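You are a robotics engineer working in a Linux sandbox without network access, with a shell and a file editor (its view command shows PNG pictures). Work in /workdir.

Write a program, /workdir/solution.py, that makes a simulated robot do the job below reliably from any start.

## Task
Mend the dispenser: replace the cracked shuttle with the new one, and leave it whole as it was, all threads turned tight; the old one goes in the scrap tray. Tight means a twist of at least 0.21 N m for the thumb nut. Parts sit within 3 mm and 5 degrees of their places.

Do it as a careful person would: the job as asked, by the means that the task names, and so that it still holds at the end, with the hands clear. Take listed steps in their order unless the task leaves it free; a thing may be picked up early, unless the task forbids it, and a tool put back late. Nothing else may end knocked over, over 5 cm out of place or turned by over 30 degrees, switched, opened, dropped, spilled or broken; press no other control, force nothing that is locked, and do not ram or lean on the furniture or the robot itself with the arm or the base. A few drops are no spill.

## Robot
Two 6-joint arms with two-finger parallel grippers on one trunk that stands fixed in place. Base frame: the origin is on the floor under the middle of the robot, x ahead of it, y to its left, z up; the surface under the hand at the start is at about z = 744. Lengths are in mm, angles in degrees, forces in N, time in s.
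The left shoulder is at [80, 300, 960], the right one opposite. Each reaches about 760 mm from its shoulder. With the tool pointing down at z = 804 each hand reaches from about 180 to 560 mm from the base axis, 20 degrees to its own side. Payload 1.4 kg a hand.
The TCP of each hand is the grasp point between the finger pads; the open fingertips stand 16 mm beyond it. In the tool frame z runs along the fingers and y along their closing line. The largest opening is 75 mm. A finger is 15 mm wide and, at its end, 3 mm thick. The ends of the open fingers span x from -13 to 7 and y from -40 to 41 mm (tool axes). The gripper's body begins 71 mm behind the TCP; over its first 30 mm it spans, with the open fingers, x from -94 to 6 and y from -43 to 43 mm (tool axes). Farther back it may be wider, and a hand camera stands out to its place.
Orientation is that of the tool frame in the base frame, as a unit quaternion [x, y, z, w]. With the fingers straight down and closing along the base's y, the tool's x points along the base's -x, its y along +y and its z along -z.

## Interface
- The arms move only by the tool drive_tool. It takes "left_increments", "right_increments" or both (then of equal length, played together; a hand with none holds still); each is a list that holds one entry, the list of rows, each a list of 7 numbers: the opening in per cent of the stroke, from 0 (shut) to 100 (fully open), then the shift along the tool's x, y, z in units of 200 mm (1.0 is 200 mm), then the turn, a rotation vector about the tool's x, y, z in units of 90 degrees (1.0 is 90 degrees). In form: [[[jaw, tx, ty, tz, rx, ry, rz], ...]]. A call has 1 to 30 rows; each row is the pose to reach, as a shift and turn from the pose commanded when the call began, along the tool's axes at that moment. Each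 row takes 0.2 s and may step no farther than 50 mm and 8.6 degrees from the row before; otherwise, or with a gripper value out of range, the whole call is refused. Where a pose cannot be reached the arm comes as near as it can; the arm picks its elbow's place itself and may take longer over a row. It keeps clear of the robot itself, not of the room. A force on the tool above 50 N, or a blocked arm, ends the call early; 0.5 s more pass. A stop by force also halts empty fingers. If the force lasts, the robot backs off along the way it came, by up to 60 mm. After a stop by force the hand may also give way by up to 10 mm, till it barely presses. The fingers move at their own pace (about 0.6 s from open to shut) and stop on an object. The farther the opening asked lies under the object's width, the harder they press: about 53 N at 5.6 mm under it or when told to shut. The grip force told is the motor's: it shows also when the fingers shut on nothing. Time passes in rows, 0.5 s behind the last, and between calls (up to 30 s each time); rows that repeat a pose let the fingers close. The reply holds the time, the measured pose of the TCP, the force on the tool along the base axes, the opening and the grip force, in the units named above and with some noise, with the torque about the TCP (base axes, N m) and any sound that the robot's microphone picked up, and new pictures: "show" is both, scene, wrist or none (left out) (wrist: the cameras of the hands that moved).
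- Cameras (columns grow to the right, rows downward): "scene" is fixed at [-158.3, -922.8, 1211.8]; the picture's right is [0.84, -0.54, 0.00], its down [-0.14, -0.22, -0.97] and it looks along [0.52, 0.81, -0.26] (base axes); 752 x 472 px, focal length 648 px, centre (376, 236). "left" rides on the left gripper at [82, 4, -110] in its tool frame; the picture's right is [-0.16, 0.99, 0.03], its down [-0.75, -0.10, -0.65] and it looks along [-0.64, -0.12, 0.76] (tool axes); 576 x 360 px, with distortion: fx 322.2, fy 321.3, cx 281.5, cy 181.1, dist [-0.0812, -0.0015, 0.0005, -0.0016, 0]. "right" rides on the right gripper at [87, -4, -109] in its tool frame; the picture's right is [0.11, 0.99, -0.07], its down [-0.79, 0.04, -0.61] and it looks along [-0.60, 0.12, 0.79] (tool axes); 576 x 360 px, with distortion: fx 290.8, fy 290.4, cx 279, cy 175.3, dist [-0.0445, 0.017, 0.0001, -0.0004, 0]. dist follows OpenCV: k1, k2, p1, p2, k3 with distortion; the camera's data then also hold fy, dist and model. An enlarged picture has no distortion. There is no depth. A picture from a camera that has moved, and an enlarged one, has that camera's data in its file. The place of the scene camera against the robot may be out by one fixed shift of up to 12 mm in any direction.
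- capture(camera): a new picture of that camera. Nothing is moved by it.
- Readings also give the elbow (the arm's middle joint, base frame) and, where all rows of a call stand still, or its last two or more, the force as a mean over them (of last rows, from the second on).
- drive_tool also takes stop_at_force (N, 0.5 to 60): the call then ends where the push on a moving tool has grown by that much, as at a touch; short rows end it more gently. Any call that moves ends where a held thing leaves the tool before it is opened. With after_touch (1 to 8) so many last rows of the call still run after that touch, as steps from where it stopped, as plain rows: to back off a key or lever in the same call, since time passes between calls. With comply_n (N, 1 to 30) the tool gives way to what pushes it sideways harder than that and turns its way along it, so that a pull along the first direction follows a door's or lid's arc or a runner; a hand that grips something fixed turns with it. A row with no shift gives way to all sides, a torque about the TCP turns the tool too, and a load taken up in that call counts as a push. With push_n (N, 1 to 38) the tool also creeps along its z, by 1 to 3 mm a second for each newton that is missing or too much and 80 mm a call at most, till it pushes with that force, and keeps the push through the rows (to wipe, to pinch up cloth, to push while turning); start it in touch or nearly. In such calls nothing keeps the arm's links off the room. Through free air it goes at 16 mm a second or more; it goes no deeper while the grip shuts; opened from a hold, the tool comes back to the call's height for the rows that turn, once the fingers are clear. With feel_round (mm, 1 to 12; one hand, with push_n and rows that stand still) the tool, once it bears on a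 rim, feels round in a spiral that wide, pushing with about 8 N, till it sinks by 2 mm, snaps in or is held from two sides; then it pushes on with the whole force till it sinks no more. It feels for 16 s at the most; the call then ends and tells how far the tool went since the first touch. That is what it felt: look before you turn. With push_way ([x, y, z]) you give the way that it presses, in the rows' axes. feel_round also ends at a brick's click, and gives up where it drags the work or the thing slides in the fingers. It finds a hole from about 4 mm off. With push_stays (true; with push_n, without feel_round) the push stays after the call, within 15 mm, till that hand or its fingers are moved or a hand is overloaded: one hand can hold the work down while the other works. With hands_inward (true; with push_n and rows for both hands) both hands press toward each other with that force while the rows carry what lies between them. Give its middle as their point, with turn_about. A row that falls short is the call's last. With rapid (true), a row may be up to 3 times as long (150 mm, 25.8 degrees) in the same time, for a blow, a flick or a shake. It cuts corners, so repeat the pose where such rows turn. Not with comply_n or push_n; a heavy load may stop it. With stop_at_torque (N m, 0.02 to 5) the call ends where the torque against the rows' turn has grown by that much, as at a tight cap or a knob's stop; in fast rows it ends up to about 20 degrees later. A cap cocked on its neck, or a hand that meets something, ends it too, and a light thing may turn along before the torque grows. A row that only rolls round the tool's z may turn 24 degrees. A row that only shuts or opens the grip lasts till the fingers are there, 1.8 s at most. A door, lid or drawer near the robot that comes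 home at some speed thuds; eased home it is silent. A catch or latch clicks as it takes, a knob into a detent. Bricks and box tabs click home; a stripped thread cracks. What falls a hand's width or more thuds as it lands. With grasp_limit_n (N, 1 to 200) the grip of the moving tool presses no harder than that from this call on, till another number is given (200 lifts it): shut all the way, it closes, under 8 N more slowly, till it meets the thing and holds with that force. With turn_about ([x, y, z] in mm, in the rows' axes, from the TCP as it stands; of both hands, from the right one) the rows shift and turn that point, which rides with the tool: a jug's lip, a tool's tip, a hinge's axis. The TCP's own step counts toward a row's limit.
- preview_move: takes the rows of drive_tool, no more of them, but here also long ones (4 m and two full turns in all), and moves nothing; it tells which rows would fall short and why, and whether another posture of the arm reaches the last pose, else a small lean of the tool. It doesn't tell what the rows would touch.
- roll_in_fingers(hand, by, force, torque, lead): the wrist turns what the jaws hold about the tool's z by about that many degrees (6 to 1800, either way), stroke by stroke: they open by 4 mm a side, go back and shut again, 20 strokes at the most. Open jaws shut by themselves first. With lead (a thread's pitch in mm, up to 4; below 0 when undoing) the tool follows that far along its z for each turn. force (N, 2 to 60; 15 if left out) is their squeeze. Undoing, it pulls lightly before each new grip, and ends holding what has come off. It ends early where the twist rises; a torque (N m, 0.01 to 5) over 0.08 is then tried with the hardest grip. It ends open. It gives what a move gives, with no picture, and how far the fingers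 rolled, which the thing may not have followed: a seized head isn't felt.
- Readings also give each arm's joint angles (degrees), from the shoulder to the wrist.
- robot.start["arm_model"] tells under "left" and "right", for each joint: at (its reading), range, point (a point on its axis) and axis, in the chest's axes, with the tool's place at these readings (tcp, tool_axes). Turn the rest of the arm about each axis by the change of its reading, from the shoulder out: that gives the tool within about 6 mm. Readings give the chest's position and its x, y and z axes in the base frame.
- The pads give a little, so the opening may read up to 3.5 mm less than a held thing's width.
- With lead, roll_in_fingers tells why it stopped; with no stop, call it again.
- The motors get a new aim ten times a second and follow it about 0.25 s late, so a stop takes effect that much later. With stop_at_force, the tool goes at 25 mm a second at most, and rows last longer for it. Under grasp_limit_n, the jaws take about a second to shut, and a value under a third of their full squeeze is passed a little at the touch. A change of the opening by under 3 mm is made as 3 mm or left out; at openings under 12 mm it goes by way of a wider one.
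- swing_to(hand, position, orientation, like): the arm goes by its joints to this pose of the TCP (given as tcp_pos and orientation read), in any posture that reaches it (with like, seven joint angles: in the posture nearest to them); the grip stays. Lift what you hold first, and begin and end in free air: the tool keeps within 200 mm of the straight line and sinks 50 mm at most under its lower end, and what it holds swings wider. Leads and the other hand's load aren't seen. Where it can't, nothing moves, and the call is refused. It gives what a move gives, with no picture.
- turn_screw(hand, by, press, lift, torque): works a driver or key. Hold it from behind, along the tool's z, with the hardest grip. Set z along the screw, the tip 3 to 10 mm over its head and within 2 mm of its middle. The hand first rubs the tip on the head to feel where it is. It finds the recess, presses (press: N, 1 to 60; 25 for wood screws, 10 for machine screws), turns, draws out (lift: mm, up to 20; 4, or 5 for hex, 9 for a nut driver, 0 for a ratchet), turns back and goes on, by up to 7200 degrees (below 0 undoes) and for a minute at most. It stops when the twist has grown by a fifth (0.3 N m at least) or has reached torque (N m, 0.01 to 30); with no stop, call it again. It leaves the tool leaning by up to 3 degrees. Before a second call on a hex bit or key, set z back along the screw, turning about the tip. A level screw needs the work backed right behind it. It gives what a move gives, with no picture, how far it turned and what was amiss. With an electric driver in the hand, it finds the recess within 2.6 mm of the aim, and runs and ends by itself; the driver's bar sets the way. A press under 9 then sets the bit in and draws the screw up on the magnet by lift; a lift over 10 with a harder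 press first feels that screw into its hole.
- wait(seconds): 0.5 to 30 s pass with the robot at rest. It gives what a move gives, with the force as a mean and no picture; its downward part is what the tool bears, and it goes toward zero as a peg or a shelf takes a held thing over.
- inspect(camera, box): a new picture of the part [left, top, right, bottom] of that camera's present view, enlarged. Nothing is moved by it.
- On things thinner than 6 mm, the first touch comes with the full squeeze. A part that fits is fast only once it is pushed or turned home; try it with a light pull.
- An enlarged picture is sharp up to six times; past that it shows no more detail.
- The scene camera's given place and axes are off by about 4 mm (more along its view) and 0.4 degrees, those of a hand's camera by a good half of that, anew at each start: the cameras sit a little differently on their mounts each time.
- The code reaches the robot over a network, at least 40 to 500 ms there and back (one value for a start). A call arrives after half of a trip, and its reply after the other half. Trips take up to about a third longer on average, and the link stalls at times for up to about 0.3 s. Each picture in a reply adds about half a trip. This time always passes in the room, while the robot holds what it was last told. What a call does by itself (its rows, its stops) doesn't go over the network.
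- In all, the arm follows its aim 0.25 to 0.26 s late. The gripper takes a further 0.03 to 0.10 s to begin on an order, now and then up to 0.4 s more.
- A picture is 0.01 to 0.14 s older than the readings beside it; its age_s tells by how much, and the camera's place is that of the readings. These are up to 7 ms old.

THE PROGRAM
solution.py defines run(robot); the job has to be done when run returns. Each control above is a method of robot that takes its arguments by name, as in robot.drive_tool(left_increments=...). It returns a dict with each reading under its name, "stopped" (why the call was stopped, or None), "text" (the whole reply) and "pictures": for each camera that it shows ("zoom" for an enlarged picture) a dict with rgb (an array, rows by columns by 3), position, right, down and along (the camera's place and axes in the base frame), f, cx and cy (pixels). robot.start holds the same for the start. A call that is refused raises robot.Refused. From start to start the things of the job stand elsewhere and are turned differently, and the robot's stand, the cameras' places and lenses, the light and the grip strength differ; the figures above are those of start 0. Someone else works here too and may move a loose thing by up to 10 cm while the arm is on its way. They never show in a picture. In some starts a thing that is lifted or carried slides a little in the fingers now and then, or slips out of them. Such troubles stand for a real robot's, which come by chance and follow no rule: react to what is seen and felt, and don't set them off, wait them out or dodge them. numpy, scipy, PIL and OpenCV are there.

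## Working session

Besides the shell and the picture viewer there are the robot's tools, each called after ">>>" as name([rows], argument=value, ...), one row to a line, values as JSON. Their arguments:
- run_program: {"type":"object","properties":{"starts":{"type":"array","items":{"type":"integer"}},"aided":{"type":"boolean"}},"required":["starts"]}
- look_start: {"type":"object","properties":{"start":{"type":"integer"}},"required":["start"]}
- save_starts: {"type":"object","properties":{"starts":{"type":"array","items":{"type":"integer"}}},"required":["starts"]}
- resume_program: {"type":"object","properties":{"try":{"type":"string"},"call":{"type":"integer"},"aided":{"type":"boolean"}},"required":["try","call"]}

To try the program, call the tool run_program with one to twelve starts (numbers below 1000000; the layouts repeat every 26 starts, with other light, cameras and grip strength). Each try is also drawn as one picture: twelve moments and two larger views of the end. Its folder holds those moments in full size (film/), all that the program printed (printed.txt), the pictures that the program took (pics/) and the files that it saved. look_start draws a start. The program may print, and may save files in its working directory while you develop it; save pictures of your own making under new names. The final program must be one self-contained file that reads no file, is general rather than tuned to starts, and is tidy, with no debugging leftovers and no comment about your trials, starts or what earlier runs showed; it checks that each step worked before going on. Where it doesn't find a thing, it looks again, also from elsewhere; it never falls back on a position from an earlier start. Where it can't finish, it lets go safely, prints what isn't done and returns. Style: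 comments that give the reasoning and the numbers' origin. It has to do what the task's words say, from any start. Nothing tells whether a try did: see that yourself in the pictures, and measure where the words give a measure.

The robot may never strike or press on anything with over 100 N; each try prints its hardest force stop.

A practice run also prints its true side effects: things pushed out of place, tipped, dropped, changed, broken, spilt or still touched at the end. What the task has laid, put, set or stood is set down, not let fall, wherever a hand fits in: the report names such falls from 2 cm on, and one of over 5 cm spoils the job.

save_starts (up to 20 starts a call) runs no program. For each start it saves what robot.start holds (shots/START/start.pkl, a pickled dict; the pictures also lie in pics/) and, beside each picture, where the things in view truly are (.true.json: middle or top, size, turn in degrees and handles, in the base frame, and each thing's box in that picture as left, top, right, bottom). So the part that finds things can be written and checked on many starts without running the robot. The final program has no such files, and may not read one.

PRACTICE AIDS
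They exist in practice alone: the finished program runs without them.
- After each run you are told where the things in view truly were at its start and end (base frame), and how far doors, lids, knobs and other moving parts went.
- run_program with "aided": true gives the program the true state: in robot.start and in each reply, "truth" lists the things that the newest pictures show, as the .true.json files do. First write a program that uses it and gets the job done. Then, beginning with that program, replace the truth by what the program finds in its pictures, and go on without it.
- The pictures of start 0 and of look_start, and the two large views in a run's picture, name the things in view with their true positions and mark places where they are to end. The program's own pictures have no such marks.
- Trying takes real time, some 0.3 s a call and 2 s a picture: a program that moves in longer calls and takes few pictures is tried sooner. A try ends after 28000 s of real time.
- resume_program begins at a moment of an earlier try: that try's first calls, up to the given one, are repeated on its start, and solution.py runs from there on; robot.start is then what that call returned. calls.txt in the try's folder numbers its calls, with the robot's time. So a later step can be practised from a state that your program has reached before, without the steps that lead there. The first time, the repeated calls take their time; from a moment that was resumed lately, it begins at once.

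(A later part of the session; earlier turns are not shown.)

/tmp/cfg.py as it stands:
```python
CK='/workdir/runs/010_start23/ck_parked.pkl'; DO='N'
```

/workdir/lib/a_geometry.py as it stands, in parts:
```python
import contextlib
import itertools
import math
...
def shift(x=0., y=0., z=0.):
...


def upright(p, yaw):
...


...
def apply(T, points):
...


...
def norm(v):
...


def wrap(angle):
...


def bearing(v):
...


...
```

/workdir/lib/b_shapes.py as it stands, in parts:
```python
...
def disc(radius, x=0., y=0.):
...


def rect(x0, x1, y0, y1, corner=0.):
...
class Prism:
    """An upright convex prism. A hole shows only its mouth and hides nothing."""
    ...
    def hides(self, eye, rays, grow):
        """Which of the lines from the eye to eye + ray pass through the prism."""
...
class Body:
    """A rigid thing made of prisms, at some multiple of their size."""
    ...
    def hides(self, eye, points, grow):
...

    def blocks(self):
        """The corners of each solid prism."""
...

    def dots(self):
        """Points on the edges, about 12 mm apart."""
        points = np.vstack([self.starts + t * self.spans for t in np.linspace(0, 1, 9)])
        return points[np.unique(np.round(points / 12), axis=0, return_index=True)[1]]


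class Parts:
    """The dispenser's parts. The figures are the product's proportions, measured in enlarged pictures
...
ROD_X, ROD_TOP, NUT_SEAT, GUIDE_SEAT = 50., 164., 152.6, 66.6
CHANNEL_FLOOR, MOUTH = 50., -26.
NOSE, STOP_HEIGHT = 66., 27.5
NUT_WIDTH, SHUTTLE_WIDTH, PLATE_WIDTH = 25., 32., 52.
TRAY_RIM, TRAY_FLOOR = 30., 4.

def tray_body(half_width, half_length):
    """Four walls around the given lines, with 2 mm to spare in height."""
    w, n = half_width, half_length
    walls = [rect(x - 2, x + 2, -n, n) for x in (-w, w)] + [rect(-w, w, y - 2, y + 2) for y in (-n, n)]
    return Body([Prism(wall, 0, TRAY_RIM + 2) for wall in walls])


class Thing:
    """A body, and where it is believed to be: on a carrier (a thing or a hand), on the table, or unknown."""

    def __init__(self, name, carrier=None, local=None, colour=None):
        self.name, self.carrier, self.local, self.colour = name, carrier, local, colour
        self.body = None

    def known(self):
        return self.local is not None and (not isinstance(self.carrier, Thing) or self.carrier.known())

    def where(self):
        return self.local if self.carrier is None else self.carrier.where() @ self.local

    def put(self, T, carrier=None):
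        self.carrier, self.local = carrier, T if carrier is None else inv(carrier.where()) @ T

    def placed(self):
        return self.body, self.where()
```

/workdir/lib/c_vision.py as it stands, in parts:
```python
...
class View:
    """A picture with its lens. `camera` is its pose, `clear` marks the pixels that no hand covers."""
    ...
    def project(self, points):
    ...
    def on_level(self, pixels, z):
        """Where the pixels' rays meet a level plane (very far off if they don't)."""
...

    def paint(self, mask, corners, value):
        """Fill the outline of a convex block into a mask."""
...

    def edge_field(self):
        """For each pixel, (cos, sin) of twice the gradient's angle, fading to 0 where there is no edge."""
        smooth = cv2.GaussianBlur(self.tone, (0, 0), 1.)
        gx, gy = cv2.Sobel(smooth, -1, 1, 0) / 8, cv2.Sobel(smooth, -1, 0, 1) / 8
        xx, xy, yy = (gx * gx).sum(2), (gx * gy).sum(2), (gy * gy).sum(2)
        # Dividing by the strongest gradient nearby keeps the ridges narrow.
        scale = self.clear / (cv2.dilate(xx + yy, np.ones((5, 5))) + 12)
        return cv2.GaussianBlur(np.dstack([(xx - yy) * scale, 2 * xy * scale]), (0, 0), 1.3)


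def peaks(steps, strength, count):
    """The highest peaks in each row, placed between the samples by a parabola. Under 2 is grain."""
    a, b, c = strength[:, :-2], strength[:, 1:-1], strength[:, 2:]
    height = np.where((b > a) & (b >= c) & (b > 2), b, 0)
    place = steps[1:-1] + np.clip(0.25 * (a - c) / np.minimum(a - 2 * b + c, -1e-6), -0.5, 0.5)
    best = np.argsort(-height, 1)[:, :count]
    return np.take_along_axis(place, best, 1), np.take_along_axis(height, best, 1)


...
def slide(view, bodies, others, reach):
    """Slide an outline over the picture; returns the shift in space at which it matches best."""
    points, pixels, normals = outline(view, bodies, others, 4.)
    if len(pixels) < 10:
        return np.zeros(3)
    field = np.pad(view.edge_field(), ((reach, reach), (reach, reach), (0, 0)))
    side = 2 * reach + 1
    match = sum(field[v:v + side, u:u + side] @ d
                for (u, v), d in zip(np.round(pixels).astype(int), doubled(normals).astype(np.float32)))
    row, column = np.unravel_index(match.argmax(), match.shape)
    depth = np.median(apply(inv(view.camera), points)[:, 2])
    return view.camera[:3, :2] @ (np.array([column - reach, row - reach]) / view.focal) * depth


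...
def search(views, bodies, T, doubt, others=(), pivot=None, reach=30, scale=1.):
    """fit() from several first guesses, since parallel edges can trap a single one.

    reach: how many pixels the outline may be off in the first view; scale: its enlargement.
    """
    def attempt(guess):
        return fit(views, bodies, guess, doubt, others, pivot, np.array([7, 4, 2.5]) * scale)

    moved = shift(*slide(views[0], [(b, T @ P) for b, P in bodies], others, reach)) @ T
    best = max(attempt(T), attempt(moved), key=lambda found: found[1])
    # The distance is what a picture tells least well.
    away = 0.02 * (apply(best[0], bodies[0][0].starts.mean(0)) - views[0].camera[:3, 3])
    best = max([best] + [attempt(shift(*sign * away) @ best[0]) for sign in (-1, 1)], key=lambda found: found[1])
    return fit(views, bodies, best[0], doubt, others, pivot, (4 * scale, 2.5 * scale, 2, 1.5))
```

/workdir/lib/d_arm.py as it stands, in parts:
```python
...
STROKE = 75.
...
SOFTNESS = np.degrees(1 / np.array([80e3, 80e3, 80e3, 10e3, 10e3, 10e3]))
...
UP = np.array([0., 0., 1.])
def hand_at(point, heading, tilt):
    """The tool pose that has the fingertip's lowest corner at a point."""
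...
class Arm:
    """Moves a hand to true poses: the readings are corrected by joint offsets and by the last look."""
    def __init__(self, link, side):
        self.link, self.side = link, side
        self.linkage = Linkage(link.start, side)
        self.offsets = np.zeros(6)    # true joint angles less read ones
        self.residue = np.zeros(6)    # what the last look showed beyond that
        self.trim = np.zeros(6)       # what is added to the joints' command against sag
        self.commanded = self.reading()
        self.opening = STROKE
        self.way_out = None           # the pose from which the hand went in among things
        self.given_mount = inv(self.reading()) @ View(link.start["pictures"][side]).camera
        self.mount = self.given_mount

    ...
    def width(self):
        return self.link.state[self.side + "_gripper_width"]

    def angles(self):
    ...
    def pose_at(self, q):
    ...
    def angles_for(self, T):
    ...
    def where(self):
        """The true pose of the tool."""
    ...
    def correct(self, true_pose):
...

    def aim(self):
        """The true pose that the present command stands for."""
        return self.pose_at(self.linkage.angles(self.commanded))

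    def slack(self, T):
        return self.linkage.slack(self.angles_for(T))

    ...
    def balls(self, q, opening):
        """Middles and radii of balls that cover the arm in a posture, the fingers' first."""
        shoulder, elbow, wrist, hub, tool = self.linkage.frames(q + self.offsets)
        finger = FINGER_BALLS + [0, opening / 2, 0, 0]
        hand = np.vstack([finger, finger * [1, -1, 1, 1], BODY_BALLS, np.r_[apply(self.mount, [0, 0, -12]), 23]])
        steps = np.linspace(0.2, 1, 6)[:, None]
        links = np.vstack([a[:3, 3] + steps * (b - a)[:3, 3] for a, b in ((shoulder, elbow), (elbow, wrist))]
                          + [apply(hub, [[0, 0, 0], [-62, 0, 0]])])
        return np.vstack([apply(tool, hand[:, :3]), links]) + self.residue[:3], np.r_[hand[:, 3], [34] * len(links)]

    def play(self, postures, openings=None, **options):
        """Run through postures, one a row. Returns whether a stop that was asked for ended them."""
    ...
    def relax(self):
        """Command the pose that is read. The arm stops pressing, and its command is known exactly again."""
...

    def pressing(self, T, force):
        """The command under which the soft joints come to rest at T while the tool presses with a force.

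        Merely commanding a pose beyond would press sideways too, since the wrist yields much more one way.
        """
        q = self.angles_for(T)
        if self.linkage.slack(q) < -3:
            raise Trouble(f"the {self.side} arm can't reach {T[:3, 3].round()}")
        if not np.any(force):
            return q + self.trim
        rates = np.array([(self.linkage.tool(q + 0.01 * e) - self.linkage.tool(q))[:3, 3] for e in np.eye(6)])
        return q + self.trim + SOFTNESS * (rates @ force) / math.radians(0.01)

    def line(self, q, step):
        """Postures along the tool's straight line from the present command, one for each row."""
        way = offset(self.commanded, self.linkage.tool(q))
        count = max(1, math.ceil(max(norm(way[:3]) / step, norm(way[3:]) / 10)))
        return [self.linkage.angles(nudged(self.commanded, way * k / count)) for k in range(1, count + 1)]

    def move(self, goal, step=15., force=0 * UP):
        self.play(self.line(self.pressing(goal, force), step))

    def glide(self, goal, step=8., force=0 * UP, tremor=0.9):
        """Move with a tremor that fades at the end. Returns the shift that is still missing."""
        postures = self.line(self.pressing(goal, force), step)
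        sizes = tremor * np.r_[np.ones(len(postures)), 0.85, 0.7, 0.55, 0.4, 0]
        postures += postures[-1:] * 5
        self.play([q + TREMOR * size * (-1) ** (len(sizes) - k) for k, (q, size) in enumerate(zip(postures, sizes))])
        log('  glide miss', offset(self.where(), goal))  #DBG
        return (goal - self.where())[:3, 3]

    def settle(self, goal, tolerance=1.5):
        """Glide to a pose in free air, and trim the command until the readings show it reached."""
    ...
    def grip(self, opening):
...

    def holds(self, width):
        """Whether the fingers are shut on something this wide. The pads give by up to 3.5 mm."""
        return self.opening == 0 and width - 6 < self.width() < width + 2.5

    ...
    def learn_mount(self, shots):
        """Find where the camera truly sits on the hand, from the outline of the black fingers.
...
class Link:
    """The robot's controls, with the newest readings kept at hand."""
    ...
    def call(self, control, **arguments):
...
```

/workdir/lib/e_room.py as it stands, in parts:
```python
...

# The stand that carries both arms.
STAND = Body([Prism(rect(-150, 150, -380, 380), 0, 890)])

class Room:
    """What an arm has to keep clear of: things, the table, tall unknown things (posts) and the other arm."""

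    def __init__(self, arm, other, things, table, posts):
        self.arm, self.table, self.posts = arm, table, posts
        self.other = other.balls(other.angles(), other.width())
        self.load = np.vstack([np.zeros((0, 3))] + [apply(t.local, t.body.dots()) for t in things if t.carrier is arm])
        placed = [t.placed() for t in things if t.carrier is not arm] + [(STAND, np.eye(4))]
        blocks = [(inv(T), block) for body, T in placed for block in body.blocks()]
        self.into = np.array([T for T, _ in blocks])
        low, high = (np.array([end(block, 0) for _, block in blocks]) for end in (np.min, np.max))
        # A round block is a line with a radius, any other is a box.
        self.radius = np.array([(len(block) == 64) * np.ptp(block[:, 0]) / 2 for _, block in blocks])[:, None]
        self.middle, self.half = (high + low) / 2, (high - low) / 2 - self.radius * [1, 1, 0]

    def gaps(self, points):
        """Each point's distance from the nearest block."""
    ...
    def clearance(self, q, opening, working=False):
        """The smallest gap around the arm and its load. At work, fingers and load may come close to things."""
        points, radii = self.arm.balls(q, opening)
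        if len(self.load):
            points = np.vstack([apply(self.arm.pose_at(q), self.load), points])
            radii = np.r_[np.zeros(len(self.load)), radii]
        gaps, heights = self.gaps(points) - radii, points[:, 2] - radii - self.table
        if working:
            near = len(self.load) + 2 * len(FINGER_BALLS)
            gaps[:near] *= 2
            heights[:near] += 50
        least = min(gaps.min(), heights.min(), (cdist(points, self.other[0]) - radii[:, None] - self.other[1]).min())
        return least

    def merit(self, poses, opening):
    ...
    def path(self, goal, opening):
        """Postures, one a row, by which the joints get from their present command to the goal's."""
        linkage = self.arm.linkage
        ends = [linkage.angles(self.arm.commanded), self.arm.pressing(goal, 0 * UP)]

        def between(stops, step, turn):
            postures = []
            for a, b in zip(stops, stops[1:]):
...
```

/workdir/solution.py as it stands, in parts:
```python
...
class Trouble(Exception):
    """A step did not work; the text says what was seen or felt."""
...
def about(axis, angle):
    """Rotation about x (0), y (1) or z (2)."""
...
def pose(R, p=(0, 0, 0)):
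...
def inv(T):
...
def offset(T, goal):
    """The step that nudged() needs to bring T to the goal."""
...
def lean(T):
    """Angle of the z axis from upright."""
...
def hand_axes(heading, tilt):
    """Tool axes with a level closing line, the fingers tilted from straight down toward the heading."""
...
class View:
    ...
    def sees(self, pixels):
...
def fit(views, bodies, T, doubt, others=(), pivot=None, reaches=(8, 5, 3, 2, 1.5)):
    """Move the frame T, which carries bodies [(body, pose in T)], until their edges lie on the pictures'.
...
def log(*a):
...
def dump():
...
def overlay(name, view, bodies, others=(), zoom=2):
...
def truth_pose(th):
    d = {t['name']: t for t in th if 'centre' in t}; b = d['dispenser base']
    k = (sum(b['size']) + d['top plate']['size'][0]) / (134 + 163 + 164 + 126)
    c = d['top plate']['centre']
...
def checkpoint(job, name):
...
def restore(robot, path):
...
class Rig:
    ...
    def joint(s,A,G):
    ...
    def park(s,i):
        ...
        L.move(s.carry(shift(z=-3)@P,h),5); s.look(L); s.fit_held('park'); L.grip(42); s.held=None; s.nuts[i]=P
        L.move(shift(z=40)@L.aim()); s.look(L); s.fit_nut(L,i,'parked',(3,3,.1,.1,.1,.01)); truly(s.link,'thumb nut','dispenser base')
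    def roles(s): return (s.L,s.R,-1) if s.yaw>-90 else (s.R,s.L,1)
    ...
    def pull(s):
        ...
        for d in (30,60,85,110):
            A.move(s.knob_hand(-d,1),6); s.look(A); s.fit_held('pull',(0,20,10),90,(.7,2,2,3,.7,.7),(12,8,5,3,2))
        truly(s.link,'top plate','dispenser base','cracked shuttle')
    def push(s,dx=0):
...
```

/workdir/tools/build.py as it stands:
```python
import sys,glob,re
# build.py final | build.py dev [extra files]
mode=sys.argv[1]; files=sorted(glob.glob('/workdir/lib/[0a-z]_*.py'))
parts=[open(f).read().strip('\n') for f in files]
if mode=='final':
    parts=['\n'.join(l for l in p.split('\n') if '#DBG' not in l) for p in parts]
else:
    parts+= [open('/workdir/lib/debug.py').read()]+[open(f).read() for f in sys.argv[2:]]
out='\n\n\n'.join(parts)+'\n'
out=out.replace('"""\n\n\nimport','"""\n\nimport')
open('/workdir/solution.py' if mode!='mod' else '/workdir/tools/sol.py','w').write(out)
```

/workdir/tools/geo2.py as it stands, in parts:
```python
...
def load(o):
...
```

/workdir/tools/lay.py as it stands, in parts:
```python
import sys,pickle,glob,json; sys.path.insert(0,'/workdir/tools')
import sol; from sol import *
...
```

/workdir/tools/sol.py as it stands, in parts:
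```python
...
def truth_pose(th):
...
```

View /tmp/m.jpg

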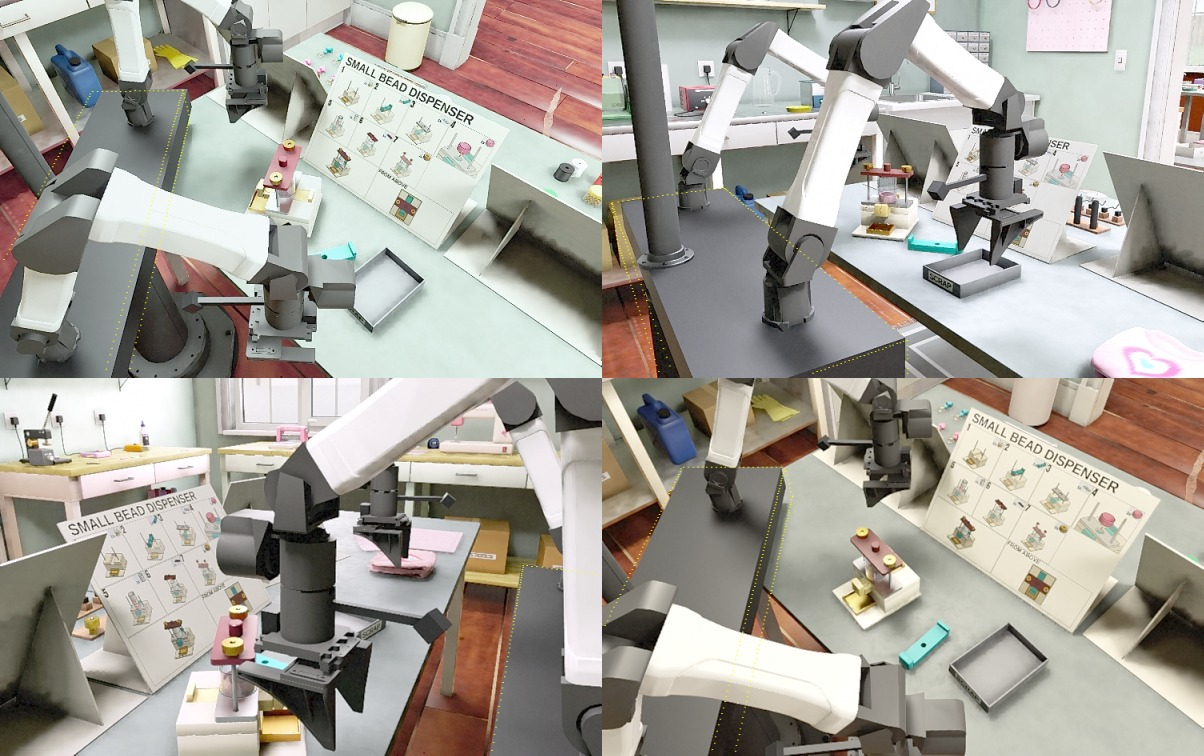

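```bash
cd /workdir && python3 - <<'E'
p='lib/c_vision.py'; s=open(p).read()
i=s.index('    def edge_field(self):'); j=s.index('def peaks(')
s=s[:i]+'''    @functools.cached_property
    def edges(self):
        return edge_field(self.tone) * self.clear[..., None]

    def cover(self, bodies, margin):
        """The pixels that placed bodies, [(body, pose)], cover, and a margin around them."""
        mask = np.zeros_like(self.clear)
        for body, T in bodies:
            for block in body.blocks():
                self.paint(mask, apply(T, block), 1)
        return cv2.dilate(mask, np.ones((2 * margin + 1,) * 2)) > 0

    def coloured(self, colour):
        hue, spread, strength = colour
        smooth = cv2.GaussianBlur(self.rgb.astype(np.float32) / 255, (0, 0), 1.)
        h, s, v = cv2.split(cv2.cvtColor(smooth, cv2.COLOR_RGB2HSV))
        return (np.abs(wrap(h - hue)) < spread) & (s > strength) & (v > 0.13) & (self.clear > 0)


def edge_field(tone):
    """For each pixel, (cos, sin) of twice the gradient's angle, fading to 0 where there is no edge."""
    smooth = cv2.GaussianBlur(tone, (0, 0), 1.)
    gx, gy = cv2.Sobel(smooth, -1, 1, 0) / 8, cv2.Sobel(smooth, -1, 0, 1) / 8
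    xx, xy, yy = (gx * gx).sum(2), (gx * gy).sum(2), (gy * gy).sum(2)
    # Dividing by the strongest gradient nearby keeps the ridges narrow.
    scale = 1 / (cv2.dilate(xx + yy, np.ones((5, 5))) + 12)
    return cv2.GaussianBlur(np.dstack([(xx - yy) * scale, 2 * xy * scale]), (0, 0), 1.3)


'''+s[j:]
s=s.replace('''returns the shift in space at which it matches best."""''','''returns the shift in space at which it matches best, and how well."""''')
s=s.replace('''        return np.zeros(3)
    field = np.pad(view.edge_field(),''','''        return np.eye(4), 0.
    field = np.pad(view.edges,''')
s=s.replace('''    return view.camera[:3, :2] @ (np.array([column - reach, row - reach]) / view.focal) * depth
''','''    way = view.camera[:3, :2] @ (np.array([column - reach, row - reach]) / view.focal) * depth
    return shift(*way), match.max() / (len(pixels) + 20)
''')
s=s.replace('moved = shift(*slide(views[0], [(b, T @ P) for b, P in bodies], others, reach)) @ T','moved = slide(views[0], [(b, T @ P) for b, P in bodies], others, reach)[0] @ T')
open(p,'w').write(s)
p='lib/a_geometry.py'; s=open(p).read()
s=s.replace('import itertools','import functools\nimport itertools')
open(p,'w').write(s)
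p='lib/d_arm.py'; s=open(p).read()
s=s.replace('[0, 0, -12]), 23]','[0, 0, -12]), 18]')
open(p,'w').write(s)
p='lib/e_room.py'; s=open(p).read()
s=s.replace('''# The stand that carries both arms.
STAND = Body([Prism(rect(-150, 150, -380, 380), 0, 890)])''','''# The beam that carries both arms, and the mast on it, as the scene camera shows them.
STAND = Body([Prism(rect(-140, 160, -440, 440), 795, 860), Prism(disc(40, -40), 860, 1600)])''')
open(p,'w').write(s)
E
cat > lib/f_find.py <<'E'
# ---------------------------------------------------------------------------
# Finding things anywhere in a picture
# ---------------------------------------------------------------------------

# Hue, how far the cameras' colour casts may shift it, and least saturation.
RED, TEAL, STRAW, BRASS = (350, 22, 0.35), (175, 35, 0.5), (50, 18, 0.25), (42, 20, 0.45)
# A map of the table within the arms' reach: rows go along x, columns along y.
CELL = 2.
MAP = np.dstack(np.mgrid[200:900:CELL, -560:560:CELL])


def patches(view, mask, level):
    """The larger patches of a mask, as rectangles on a level within reach: (middle, direction, length, width)."""
    count, labels, stats, _ = cv2.connectedComponentsWithStats(cv2.dilate(mask.astype(np.uint8), np.ones((5, 5))))
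    for label in sorted(range(1, count), key=lambda n: -stats[n, cv2.CC_STAT_AREA])[:12]:
        pixels = np.argwhere((labels == label) & mask)[:, ::-1]
        if len(pixels) > 30:
            points = view.on_level(pixels[::len(pixels) // 2000 + 1], level)
            middle, sides, angle = cv2.minAreaRect(points[:, :2].astype(np.float32))
            if (MAP[0, 0] < middle).all() and (middle < MAP[-1, -1]).all():
                yield np.array(middle), angle + 90 * (sides[0] < sides[1]), max(sides), min(sides)


def find(view, bodies, guesses, doubt, others, mark, colour):
    """The best fit from several rough guesses, and its share of matching edges.

    mark: the one of the bodies that has to be well in view and to show the colour.
    """
    ranked = []
    for T in guesses:
        step, match = slide(view, [(b, T @ P) for b, P in bodies], others, 24)
        ranked.append((match, step @ T))
    best = None, 0.
    for _, guess in sorted(ranked, key=lambda entry: -entry[0])[:5]:
        T, share = search([view], bodies, guess, doubt, others, reach=8)
        placed = [(mark[0], T @ mark[1])]
        whole = view.cover(placed, 0)
        shown = whole & (view.clear > 0) & ~view.cover(others, 0)
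        if share > best[1] and shown.sum() > 0.4 * whole.sum() and view.coloured(colour)[shown].mean() > 0.4:
            best = T, share
    return best


def from_above(view, image, level):
    """An image of a view, laid out on the map as if all it shows were on one level."""
    pixels = view.project(np.dstack([MAP, np.full(MAP.shape[:2], level)]))
    return cv2.remap(image.astype(np.float32), pixels.astype(np.float32), None, cv2.INTER_LINEAR)


def on_map(chart, points):
    cells = np.clip(np.round((points[..., :2] - MAP[0, 0]) / CELL).astype(int), 0, np.array(MAP.shape[:2]) - 1)
    return chart[cells[..., 0], cells[..., 1]]


def find_tray(view, others, table):
    """The tray shows the same rectangle, about 110 by 170 mm, on the level of its rim and of its floor.

    Returns its pose, its half width and half length, and how well its weakest side matches.
    """
    shown = (view.clear > 0) & ~view.cover(others, 3) & ~view.coloured((0, 181, 0.55))
    field = 0
    for level, weight in ((TRAY_RIM, 0.6), (TRAY_FLOOR / 2, 0.4)):
        known = cv2.erode(from_above(view, shown, table + level), np.ones((5, 5)))[..., None]
        field += weight * np.dstack([edge_field(from_above(view, view.tone, table + level)) * known, 1 - known])
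    best, side = (None, None, 0.), 640
    for angle in range(0, 180, 3):
        warp = cv2.getRotationMatrix2D((MAP.shape[1] / 2, MAP.shape[0] / 2), angle, 1.)
        warp[:, 2] += (side - np.array(MAP.shape[1::-1])) / 2
        cosine, sine, hidden = cv2.split(cv2.warpAffine(field, warp, (side, side)))
        across = cosine * math.cos(math.radians(2 * angle)) + sine * math.sin(math.radians(2 * angle))
        pairs = []
        for axis, strength, run, halves in ((1, across, (1, 74), range(24, 31)), (0, -across, (46, 1), range(37, 47))):
            # A hidden stretch counts as a faint edge.
            lines = cv2.blur(strength + 0.18 * hidden, run)
            pairs.append([cv2.min(np.roll(lines, half, axis), np.roll(lines, -half, axis)) for half in halves])
        long_sides, ends = (functools.reduce(cv2.max, pair) for pair in pairs)
        _, match, _, (column, row) = cv2.minMaxLoc((long_sides + ends + 2 * cv2.min(long_sides, ends)) / 4)
        if match > best[2]:
            y, x = cv2.invertAffineTransform(warp) @ [column, row, 1]
            halves = [CELL * (least + np.argmax([p[row, column] for p in pair])) for pair, least in zip(pairs, (24, 37))]
            best = upright(np.r_[MAP[0, 0] + CELL * np.array([x, y]), table], -angle), halves, match
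    return best


def chart_table(views, bodies, table):
    """Two maps: where the table is bare, and how far it is to anything unknown that stands behind that."""
    things = np.ones(MAP.shape[:2], np.uint8)
    for body, T in bodies:
        corners = (apply(T, body.starts)[:, 1::-1] - MAP[0, 0, ::-1]) / CELL
        cv2.fillConvexPoly(things, cv2.convexHull(corners.astype(np.int32)), 0)
    apart = CELL * cv2.distanceTransform(things, cv2.DIST_L2, 3)
    votes = np.zeros(MAP.shape[:2])
    for view in views:
        shown = (view.clear > 0) & ~view.cover(bodies, 6) & (view.rgb.min(2) < 235)
        seen = (from_above(view, shown, table) > 0.99) & (apart > 12)
        near = seen & (apart < 70)
        if near.sum() > 2000:
            tone = from_above(view, cv2.GaussianBlur(view.tone, (0, 0), 1.5), table) + 1
            tint = tone / tone.sum(2, keepdims=True)
            alike = np.linalg.norm(tint - np.median(tint[near], 0), axis=2) < 0.012
            alike &= tone.sum(2) > 0.6 * np.median(tone[near].sum(1))
            plain = from_above(view, np.linalg.norm(view.edges, axis=2), table) < 0.3
            votes += seen * np.where(alike & plain, 1, -1)
    bare = (votes > 0) | (apart <= 12)
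    behind = (votes < 0) & (np.cumsum(bare, 0) * CELL > 50)
    standing = cv2.morphologyEx(behind.astype(np.uint8), cv2.MORPH_OPEN, np.ones((15, 15)))
    bare = cv2.morphologyEx(bare.astype(np.uint8), cv2.MORPH_CLOSE, np.ones((11, 11)))
    return (CELL * cv2.distanceTransform(np.pad(bare[1:-1, 1:-1], 1), cv2.DIST_L2, 3),
            CELL * cv2.distanceTransform(1 - standing, cv2.DIST_L2, 3))
E
python3 tools/build.py mod; cat > /tmp/t4.py <<'E'
import sys,time; sys.path.insert(0,'/workdir/tools')
from lay import *
np.set_printoptions(precision=0)
P=Parts(1.); I=np.eye(4); ims=[]
B=[(P.base,I),(P.hopper,I),(P.top,I),(P.shuttle,shift(z=50)),(P.nut,shift(50,0,152.6)),(P.nut,shift(-50,0,152.6))]
for n in (1,2,5,6,9,12,13,14,17,24):
    th=truth.things(n); O,k=truth_pose(th); d={t['name']:t for t in th}
    for side,vd,w,T in pickle.load(open(f'/workdir/runs/012_start{n}/out.pkl','rb'))['views']:
        v=View.__new__(View); v.__dict__=vd; v.tone=16*np.sqrt(cv2.GaussianBlur(v.rgb.astype(np.float32),(0,0),.6)+10); t0=time.time(); out=[]; pl=[]
        g=[upright([*m,744],a+y) for m,a,l,w in patches(v,v.coloured(RED),744+150) if 60<l<200 and 20<w<110 for y in range(0,360,15)]
        D,s=find(v,B,g,(20,20,20,4,4,10),[],B[2],RED)
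        if D is not None: out+=['D',round(s,2),(D-O)[:3,3],round(wrap(bearing(D[:3,0])-bearing(O[:3,0])))]
        else: D=O; out+=['D none']
        pl=[(b,D@p) for b,p in B]; t1=time.time()
        g=[upright([*m,744],a+y) for m,a,l,w in patches(v,v.coloured(TEAL),744+15) if 60<l<200 and 15<w<90 for y in (90,-90)]
        S,s=find(v,[(P.shuttle,I)],g,(20,20,15,3,3,10),pl,(P.shuttle,I),TEAL)
        if S is not None: out+=['S',round(s,2),S[:2,3]-d['shuttle']['centre'][:2],round(wrap(bearing(S[:3,0])-d['shuttle']['yaw']))]; pl.append((P.shuttle,S))
        t2=time.time(); Y,h,m=find_tray(v,pl,O[2,3]); t=d['scrap tray']; out+=['T',round(m,2),Y[:2,3]-t['centre'][:2],round(wrap(2*(bearing(Y[:3,0])-t['yaw']))/2),2*np.array(h)-t['size'][:2]]; pl.append((tray_body(*h),Y))
        print(n,side[0],*out,f'{t1-t0:.1f} {t2-t1:.1f} {time.time()-t2:.1f}')
        bare,far=chart_table([v],pl,O[2,3]); im=from_above(v,v.rgb,O[2,3]); im[bare>0]=im[bare>0]*.6+[0,100,0]; im[far==0]=im[far==0]*.6+[0,0,100]
        ims.append(cv2.resize(im[::-1,::-1],None,fx=.6,fy=.6,interpolation=cv2.INTER_AREA))
cv2.imwrite('/tmp/m.jpg',np.vstack([np.hstack(ims[i:i+4]) for i in range(0,20,4)])[...,::-1],[1,92])
E
python3 /tmp/t4.py
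```

```text
1 l D 0.2 [-268. -150.   13.] -171 S 0.9 [33. -9.] 1 T 0.42 [ 34. -24.] -86 [10.  3.] 0.6 0.1 0.7
1 r D 0.79 [ -1.  19. -38.] 1 T 0.3 [-31.  -3.] 88 [18. -1.] 0.9 0.1 0.7
2 l D 0.28 [ 84. 340.   5.] -168 S 0.8 [-14. -11.] 6 T 0.36 [-35.  31.] -87 [ -6. -16.] 0.6 0.1 0.6
2 r D 0.84 [ 26.  51. -14.] 1 T 0.44 [8. 4.] -90 [2. 4.] 0.5 0.0 0.7
5 l D 0.9 [ 36.  -7. -21.] -3 S 0.97 [ 24. -23.] -3 T 0.42 [  1. -15.] 85 [1. 5.] 0.8 0.1 0.7
5 r D 0.78 [24. 64. -8.] 2 S 0.93 [34. 46.] 2 T 0.21 [ 0. 44.] -86 [ -3. -31.] 0.6 0.1 0.8
6 l D none S 0.84 [31. -3.] -174 T 0.45 [52. 13.] -84 [-1.  3.] 0.0 0.1 0.8
6 r D 0.7 [ -2.  25. -16.] 2 S 0.86 [-5. 25.] 2 T 0.47 [-15.  -4.] -87 [-9.  7.] 0.7 0.1 0.8
9 l D 0.7 [ -8.  -2. -14.] 4 T 0.44 [ 8. -6.] -85 [ 3. -2.] 1.0 0.0 0.7
9 r D 0.75 [ 19.  -3. -22.] -4 S 0.9 [31. -3.] -1 T 0.49 [-13. -23.] 86 [-9. -2.] 0.6 0.1 0.7
12 l D 0.87 [ 20.  -3. -19.] 1 S 0.95 [ 23. -15.] 1 T 0.48 [24. -9.] -89 [-9. 10.] 0.8 0.1 0.7
12 r D none S 0.94 [20. 28.] 0 T 0.39 [-1. -4.] -89 [11. 10.] 0.0 0.1 0.7
13 l D none T 0.2 [ 42. -13.] -85 [ -8. -34.] 0.0 0.1 0.7
13 r D 0.91 [-7.  5. 15.] 0 T 0.21 [-271.  166.] 11 [-20.  -6.] 0.8 0.0 0.7
14 l D 0.84 [ 7. -4.  7.] 4 S 0.88 [23. -8.] 4 T 0.49 [ 33. -10.] -88 [1. 7.] 0.8 0.1 0.7
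14 r D 0.42 [-246. -309.   -2.] -96 T 0.3 [-4. 36.] -85 [-11.  -1.] 0.5 0.1 0.8
17 l D none T 0.23 [-15.  -5.] 87 [-5.  5.] 0.8 0.1 0.8
17 r D 0.72 [-14.  -5.  28.] 4 S 0.79 [-13.   7.] 4 T 0.2 [-211. -202.] 12 [-17.  21.] 0.7 0.1 0.8
24 l D none S 0.88 [15. -3.] 0 T 0.39 [15. 31.] -89 [ 4. 17.] 0.0 0.1 0.7
24 r D 0.9 [18. 15. -0.] -1 S 0.96 [15. 14.] -1 T 0.34 [18. 15.] -89 [-4. -7.] 0.8 0.1 0.7[ WARN:0@29.278] global loadsave.cpp:1063 imwrite_ Unsupported depth image for selected encoder is fallbacked to CV_8U.
```

View /tmp/m.jpg

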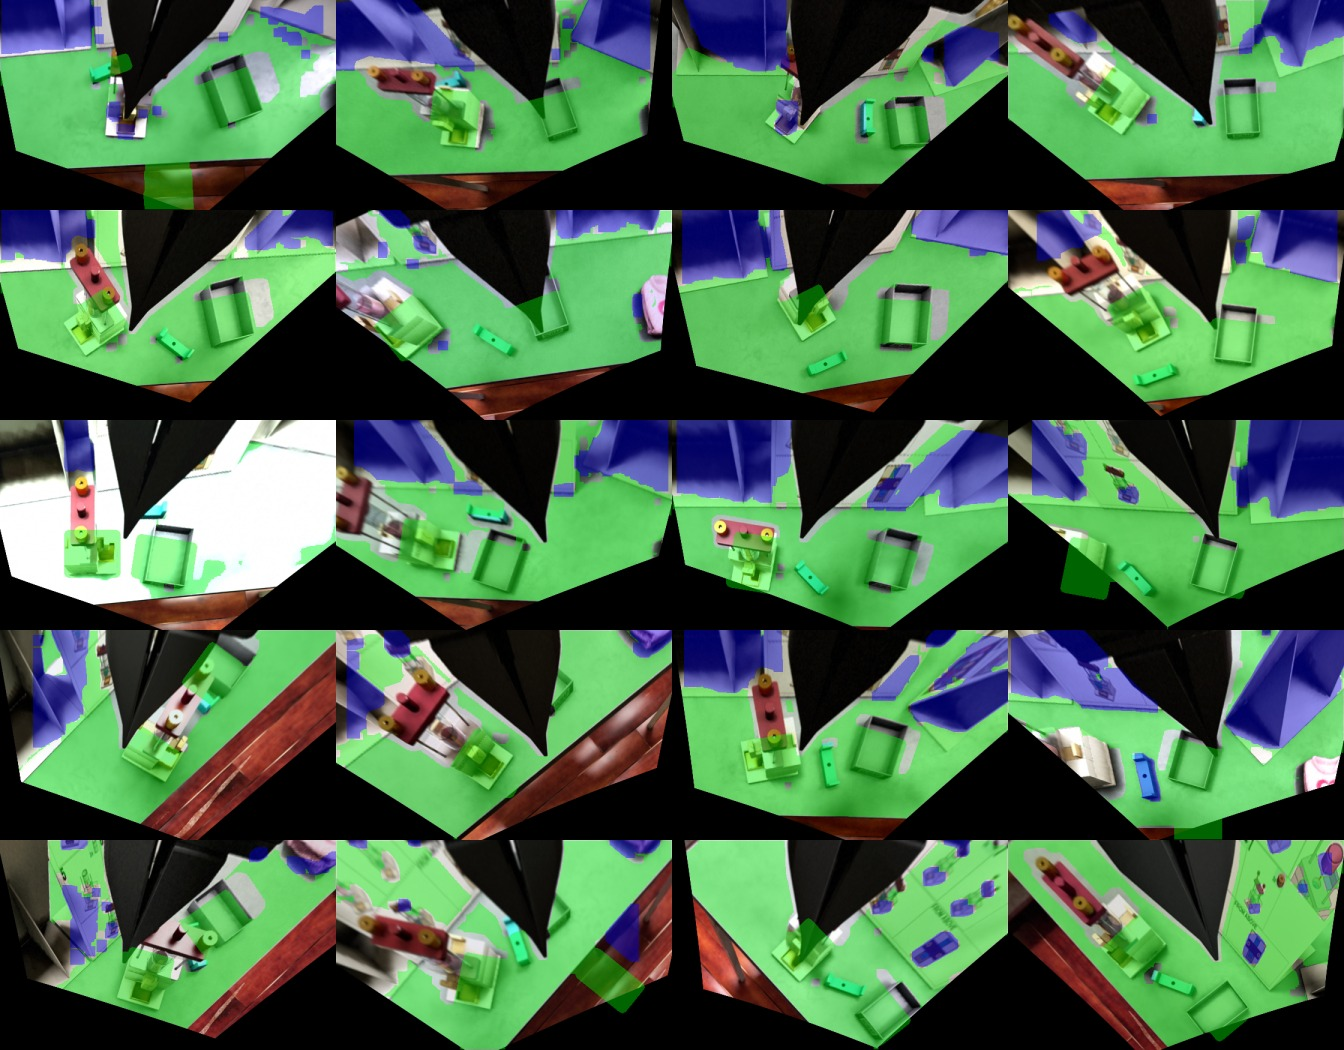

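```bash
cd /workdir && python3 - <<'E'
p='lib/f_find.py'; s=open(p).read()
s=s.replace('table], -angle), halves','table], 90 - angle), halves')
i=s.index('        near = seen & (apart < 70)'); j=s.index('    bare = (votes > 0)')
s=s[:i]+'''        near = seen & (apart < 40)
        if near.sum() > 1000:
            # Bare table has the tint of what lies around the things, and no edge parts it from there.
            tone = from_above(view, cv2.GaussianBlur(view.tone, (0, 0), 1.5), table) + 1
            tint = tone / tone.sum(2, keepdims=True)
            alike = np.linalg.norm(tint - np.median(tint[near], 0), axis=2) < 0.015
            plain = from_above(view, np.linalg.norm(view.edges, axis=2), table) < 0.17
            count, labels = cv2.connectedComponents((seen & alike & plain).astype(np.uint8), connectivity=4)
            joined = np.bincount(labels[near], minlength=count) > 150
            votes += seen * np.where(joined[labels] & (labels > 0), 1, -1)
'''+s[j:]
s=s.replace('"""Two maps: where the table is bare, and how far it is to anything unknown that stands behind that."""','"""Two maps: how far the table goes on from each place, and how far it is to what stands behind it."""')
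open(p,'w').write(s)
E
python3 tools/build.py mod; sed -i 's/if D is not None: out/if s>.55: out/' /tmp/t4.py; python3 /tmp/t4.py >/dev/null 2>&1
```

```text
(no output)
```

View /tmp/m.jpg

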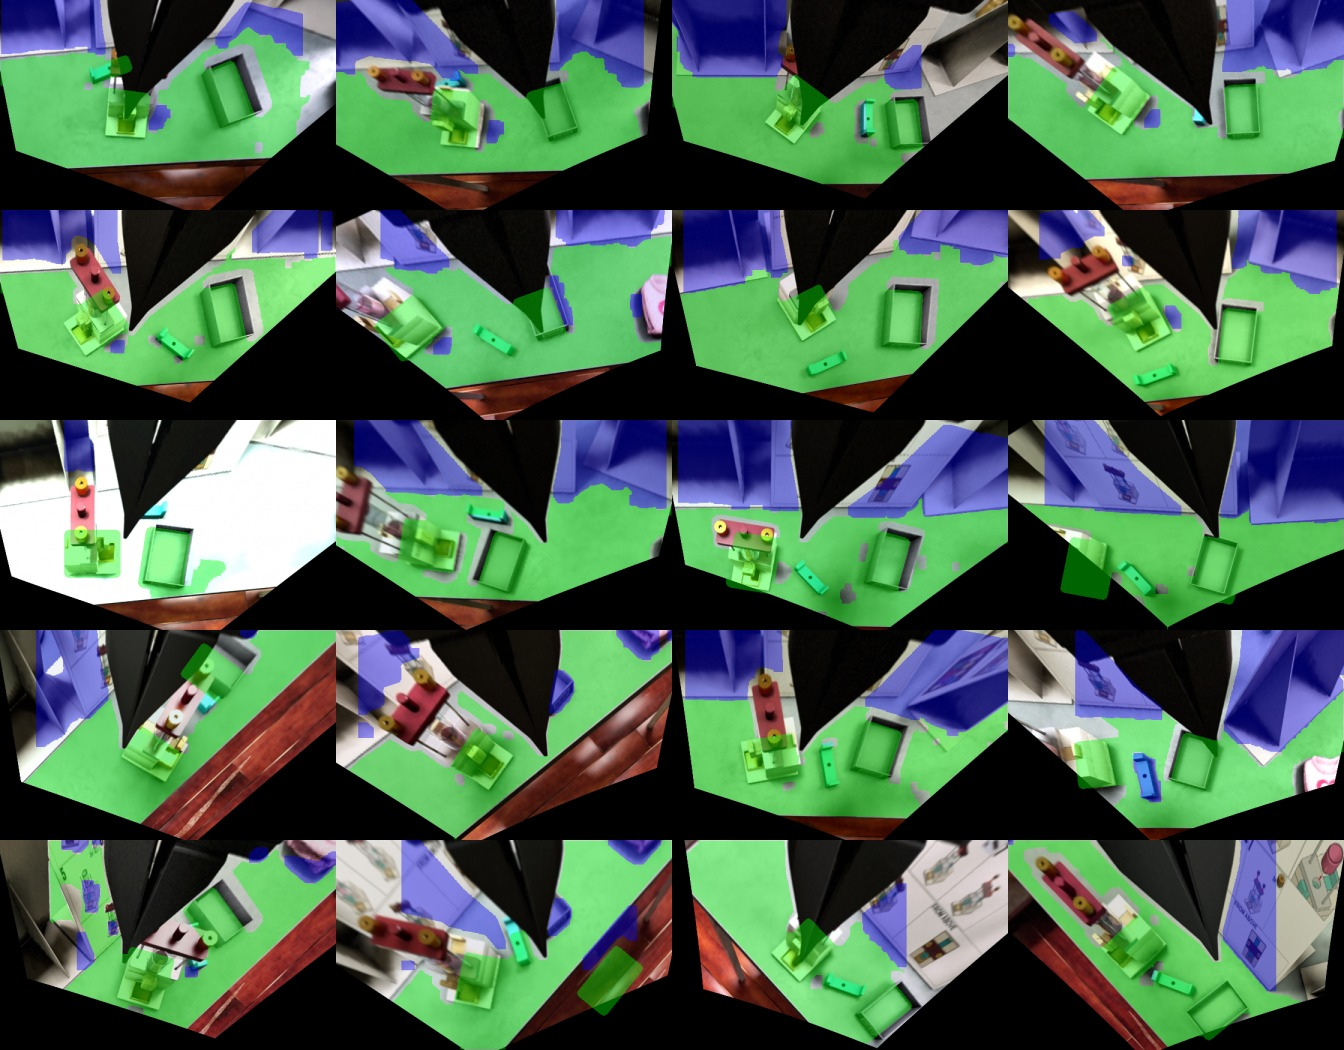

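```bash
cd /workdir && python3 - <<'E'
p='lib/f_find.py'; s=open(p).read()
s=s.replace('behind = (votes < 0) & (np.cumsum','behind = (votes < 0) & (apart > 55) & (np.cumsum')
i=s.index('        placed = [(mark[0], T @ mark[1])]'); j=s.index('            best = T, share')
s=s[:i]+'''        dots = apply(T @ mark[1], mark[0].dots)
        dots += 0.2 * (dots.mean(0) - dots)
        shown = view.sees(view.project(dots))
        for body, P in others:
            shown &= ~body.hides(apply(inv(P), view.camera[:3, 3]), apply(inv(P), dots), 0.)
        columns, rows = np.round(view.project(dots[shown])).astype(int).T
        if share > best[1] and shown.mean() > 0.4 and view.coloured(colour)[rows, columns].mean() > 0.35:
'''+s[j:]
open(p,'w').write(s)
p='lib/b_shapes.py'; s=open(p).read()
s=s.replace('    def dots(self):','    @functools.cached_property\n    def dots(self):')
i=s.index('def tray_body'); j=s.index('class Thing')
s=s[:i]+'''def tray_body(half_width, half_length, height):
    """Four walls, 3 mm thick."""
    w, n = half_width, half_length
    walls = [rect(x - 1.5, x + 1.5, -n, n) for x in (-w, w)] + [rect(-w, w, y - 1.5, y + 1.5) for y in (-n, n)]
    return Body([Prism(wall, 0, height) for wall in walls] + [Prism(rect(-w, w, -n, n), 0, 1.)])


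'''+s[j:]
s=s.replace('''        self.body = None
''','''        self.body, self.width, self.last_seen = None, None, None
''').replace('''    def placed(self):''','''    def lose(self):
        self.last_seen, self.carrier, self.local = self.where(), None, None

    def placed(self):''')
open(p,'w').write(s)
p='lib/e_room.py'; s=open(p).read()
s=s.replace('t.body.dots()','t.body.dots').replace('''things, the table, tall unknown things (posts) and the other arm.''','''the things, the table, the stand and the other arm.''')
s=s.replace('things, table, posts):','things, table):').replace('self.arm, self.table, self.posts = arm, table, posts','self.arm, self.table = arm, table')
s=s.replace('''        least = min(gaps.min(), heights.min(), (cdist(points, self.other[0]) - radii[:, None] - self.other[1]).min())
        return least
''','''        return min(gaps.min(), heights.min(), (cdist(points, self.other[0]) - radii[:, None] - self.other[1]).min())
''')
open(p,'w').write(s)
p='lib/d_arm.py'; s=open(p).read()
i=s.index('    def pressing('); j=s.index('    def line(')
s=s[:i]+'''    def levers(self, T, point):
        """How far a point that rides with the tool at T moves for a radian of each joint."""
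        q, local = self.angles_for(T), apply(inv(T), point)
        return np.array([apply(self.pose_at(q + 0.01 * e), local) - point for e in np.eye(6)]) / math.radians(0.01)

    def pressing(self, T, force=None, point=None):
        """The command under which the soft joints come to rest at T while the tool presses with a force.

        Merely commanding a pose beyond would press sideways too, since the wrist yields much more one way.
        """
        q = self.angles_for(T)
        if self.linkage.slack(q) < -3:
            raise Trouble(f"the {self.side} arm can't reach {T[:3, 3].round()}")
        if force is None:
            return q + self.trim
        return q + self.trim + SOFTNESS * (self.levers(T, T[:3, 3] if point is None else point) @ force)

'''+s[j:]
s=s.replace('def move(self, goal, step=15., force=0 * UP):\n        self.play(self.line(self.pressing(goal, force), step))','def move(self, goal, step=15.):\n        self.play(self.line(self.pressing(goal), step))')
s=s.replace('force=0 * UP, tremor=0.9','force=None, point=None, tremor=0.9').replace('postures = self.line(self.pressing(goal, force), step)','postures = self.line(self.pressing(goal, force, point), step)')
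s=s.replace('''    def holds(self''','''    def release(self, opening):
        """Stop pressing first, or the hand would jump as the fingers open."""
        self.play([self.angles()] * 2, [self.opening, opening])

    def leave(self):
        if self.way_out is not None:
            way, self.way_out = self.way_out, None
            self.move(shift(*way) @ self.where())

    def holds(self''')
s=s.replace('# the pose from which the hand went in among things','# the shift that brings the hand out from among things')
i=s.index('    def aim(self)'); j=s.index('    def slack(self')
s=s[:i]+s[j:]
open(p,'w').write(s)
p='lib/e_room.py'; s=open(p).read(); s=s.replace('pressing(goal, 0 * UP)','pressing(goal)'); open(p,'w').write(s)
E
cat > lib/g_scene.py <<'E'
# ---------------------------------------------------------------------------
# What the robot believes, and how it keeps that true by looking
# ---------------------------------------------------------------------------

# A shape that lies on its thing finds 0.65 to 0.95 of its edges; a stray fit finds under 0.45.
MATCH = 0.52


class Scene:
    def __init__(self, robot):
        self.link = Link(robot)
        self.arms = [Arm(self.link, side) for side in ("left", "right")]
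        self.base = Thing("dispenser")
        self.hopper = Thing("hopper", self.base, np.eye(4))
        self.top = Thing("top plate", self.hopper, np.eye(4))
        self.nuts = [Thing("thumb nut", self.base, colour=BRASS) for _ in range(2)]
        self.old = Thing("cracked shuttle", self.base, colour=STRAW)
        self.new = Thing("new shuttle", colour=TEAL)
        self.tray = Thing("scrap tray")
        self.things = [self.base, self.hopper, self.top, *self.nuts, self.old, self.new, self.tray]
        self.table = 744.  # the robot's data give this to a centimetre; calibrate() measures it
        self.size = self.table_room = self.back_room = None
        self.resize(1.)

    def resize(self, size):
        self.size, parts = size, Parts(size)
        self.base.body, self.hopper.body, self.top.body = parts.base, parts.hopper, parts.top
        self.hopper.width = PLATE_WIDTH * size
        for nut, x in zip(self.nuts, (-ROD_X, ROD_X)):
            nut.body, nut.width, nut.local = parts.nut, NUT_WIDTH * size, shift(x * size, 0, NUT_SEAT * size)
        for shuttle in (self.old, self.new):
            shuttle.body, shuttle.width = parts.shuttle, SHUTTLE_WIDTH * size
        self.old.local = shift(z=CHANNEL_FLOOR * size)

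    def at(self, x=0., y=0., z=0.):
        """The frame of a landmark on the dispenser."""
        return self.base.where() @ shift(x * self.size, y * self.size, z * self.size)

    def other(self, arm):
        return self.arms[arm is self.arms[0]]

    def placed(self, *besides):
        return [t.placed() for t in self.things if t.known() and t not in besides]

    def room(self, arm, *besides):
        return Room(arm, self.other(arm), [t for t in self.things if t.known() and t not in besides], self.table)

    # ---- going about ----

    def go(self, arm, goal, opening=None):
        """Travel through free air."""
        arm.leave()
        if norm((goal - arm.where())[:3, 3]) > 120:
            arm.residue, arm.trim = np.zeros(6), np.zeros(6)
        arm.opening = arm.opening if opening is None else opening
        arm.play(self.room(arm).path(goal, max(arm.opening, arm.width())))
        if norm((goal - arm.where())[:3, 3]) > 25:
            arm.relax()
            raise Trouble(f"something holds the {arm.side} arm up")

    def stand_by(self, arm):
        """Fold the arm, out of the other one's way and with the fingers over anything on the table."""
        heading = math.copysign(25, arm.linkage.root[1])
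        spot = arm.linkage.root + 210 * about(2, heading)[:, 0]
        goal = hand_at((*spot[:2], self.table + 270), heading, 10)
        if norm((goal - arm.where())[:3, 3]) > 30:
            self.go(arm, goal)

    def face(self, arm, point, turn, tilt, distance):
        """Point the empty hand's camera at a place, from as nearly that side and distance as the arm can."""
        room, azimuth = self.room(arm), bearing(point - arm.linkage.root)
        for part, farther, flatter in itertools.product((1, 0.75, 0.5, 0.25), (0, 50, 120), (0, 10, 20)):
            R = hand_axes(azimuth + part * turn, tilt + flatter)
            goal = pose(R, point - R @ apply(arm.mount, [0, 0, distance + farther]))
            if arm.slack(goal) > 6 and room.clearance(arm.angles_for(goal), STROKE) > 28:
                self.go(arm, goal, STROKE)
                return True
        return False

    # ---- looking ----

    def picture(self, arm, *enlarged):
        view, other = arm.picture(*enlarged), self.other(arm)
        points, radii = other.balls(other.angles(), other.width())
        for pixel, radius, depth in zip(view.project(points), radii, apply(inv(view.camera), points)[:, 2]):
            if depth > 2 * radius:
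                cv2.circle(view.clear, pixel.astype(int).tolist(), int((radius + 3) * view.focal[0] / depth), 0, -1)
        return view

    def overviews(self, arms):
        """Pictures of the table from high up, one place after another. The fingers hide another part in each."""
        for (x, y, heading), opening in zip([(300, 230, -25), (300, 230, 5), (370, 130, -45), (330, 130, -5),
                                             (260, 330, -10), (300, 230, 35)], itertools.cycle((STROKE, 15))):
            for arm in arms:
                side = np.sign(arm.linkage.root[1])
                self.go(arm, hand_at((x, side * y, self.table + 275), side * heading, 5), opening)
                yield arm, self.picture(arm)

    def spot_dispenser(self, view):
        frame = self.base.local
        self.base.local = np.eye(4)
        bodies = [t.placed() for t in self.things if t.known() and isinstance(t.carrier, Thing) or t is self.base]
        self.base.local = frame
        guesses = [upright((*middle, self.table), direction + turn)
                   for middle, direction, length, width in patches(view, view.coloured(RED), self.table + NUT_SEAT)
                   if 60 < length < 200 and 20 < width < 110 for turn in range(0, 360, 15)]
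        return find(view, bodies, guesses, (20, 20, 20, 4, 4, 10), [], (self.top.body, np.eye(4)), RED)

    def spot(self, view, thing):
        """Where a view shows a loose thing, and how well; for the tray also its body."""
        others = self.placed(thing)
        if thing is self.tray:
            return self.spot_tray(view, others)
        mask = view.coloured(thing.colour)
        if thing in self.nuts:
            mask &= ~view.cover([t.placed() for t in (*self.nuts, self.old) if t is not thing and t.known()], 2)
            levels = self.table + self.size * np.array([0, 9.8, GUIDE_SEAT, 74.6, NUT_SEAT])  # all it can lie on
            guesses = [shift(*middle, z) for z in levels for middle, _, length, _ in patches(view, mask, z + 12)
                       if 15 < length < 60]
            doubt = (8, 8, 2, 1, 1, 0.01)
        else:
            if thing is self.old:
                mask &= ~view.cover([t.placed() for t in (self.base, *self.nuts) if t.known()], 2)
            guesses = [upright((*middle, self.table), direction + turn)
                       for middle, direction, length, width in patches(view, mask, self.table + 15)
                       if 60 < length < 240 and 15 < width < 110 for turn in (-90, 90)]
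            doubt = (15, 15, 4, 1.5, 1.5, 10)
        return *find(view, [(thing.body, np.eye(4))], guesses, doubt, others, (thing.body, np.eye(4)),
                     thing.colour), thing.body

    def spot_tray(self, view, others):
        """Find the tray's rectangle, then let its three measures creep to where most edges match."""
        T, halves, match = find_tray(view, others, self.table)
        if match < 0.2:
            return None, 0., None

        def attempt(measures):
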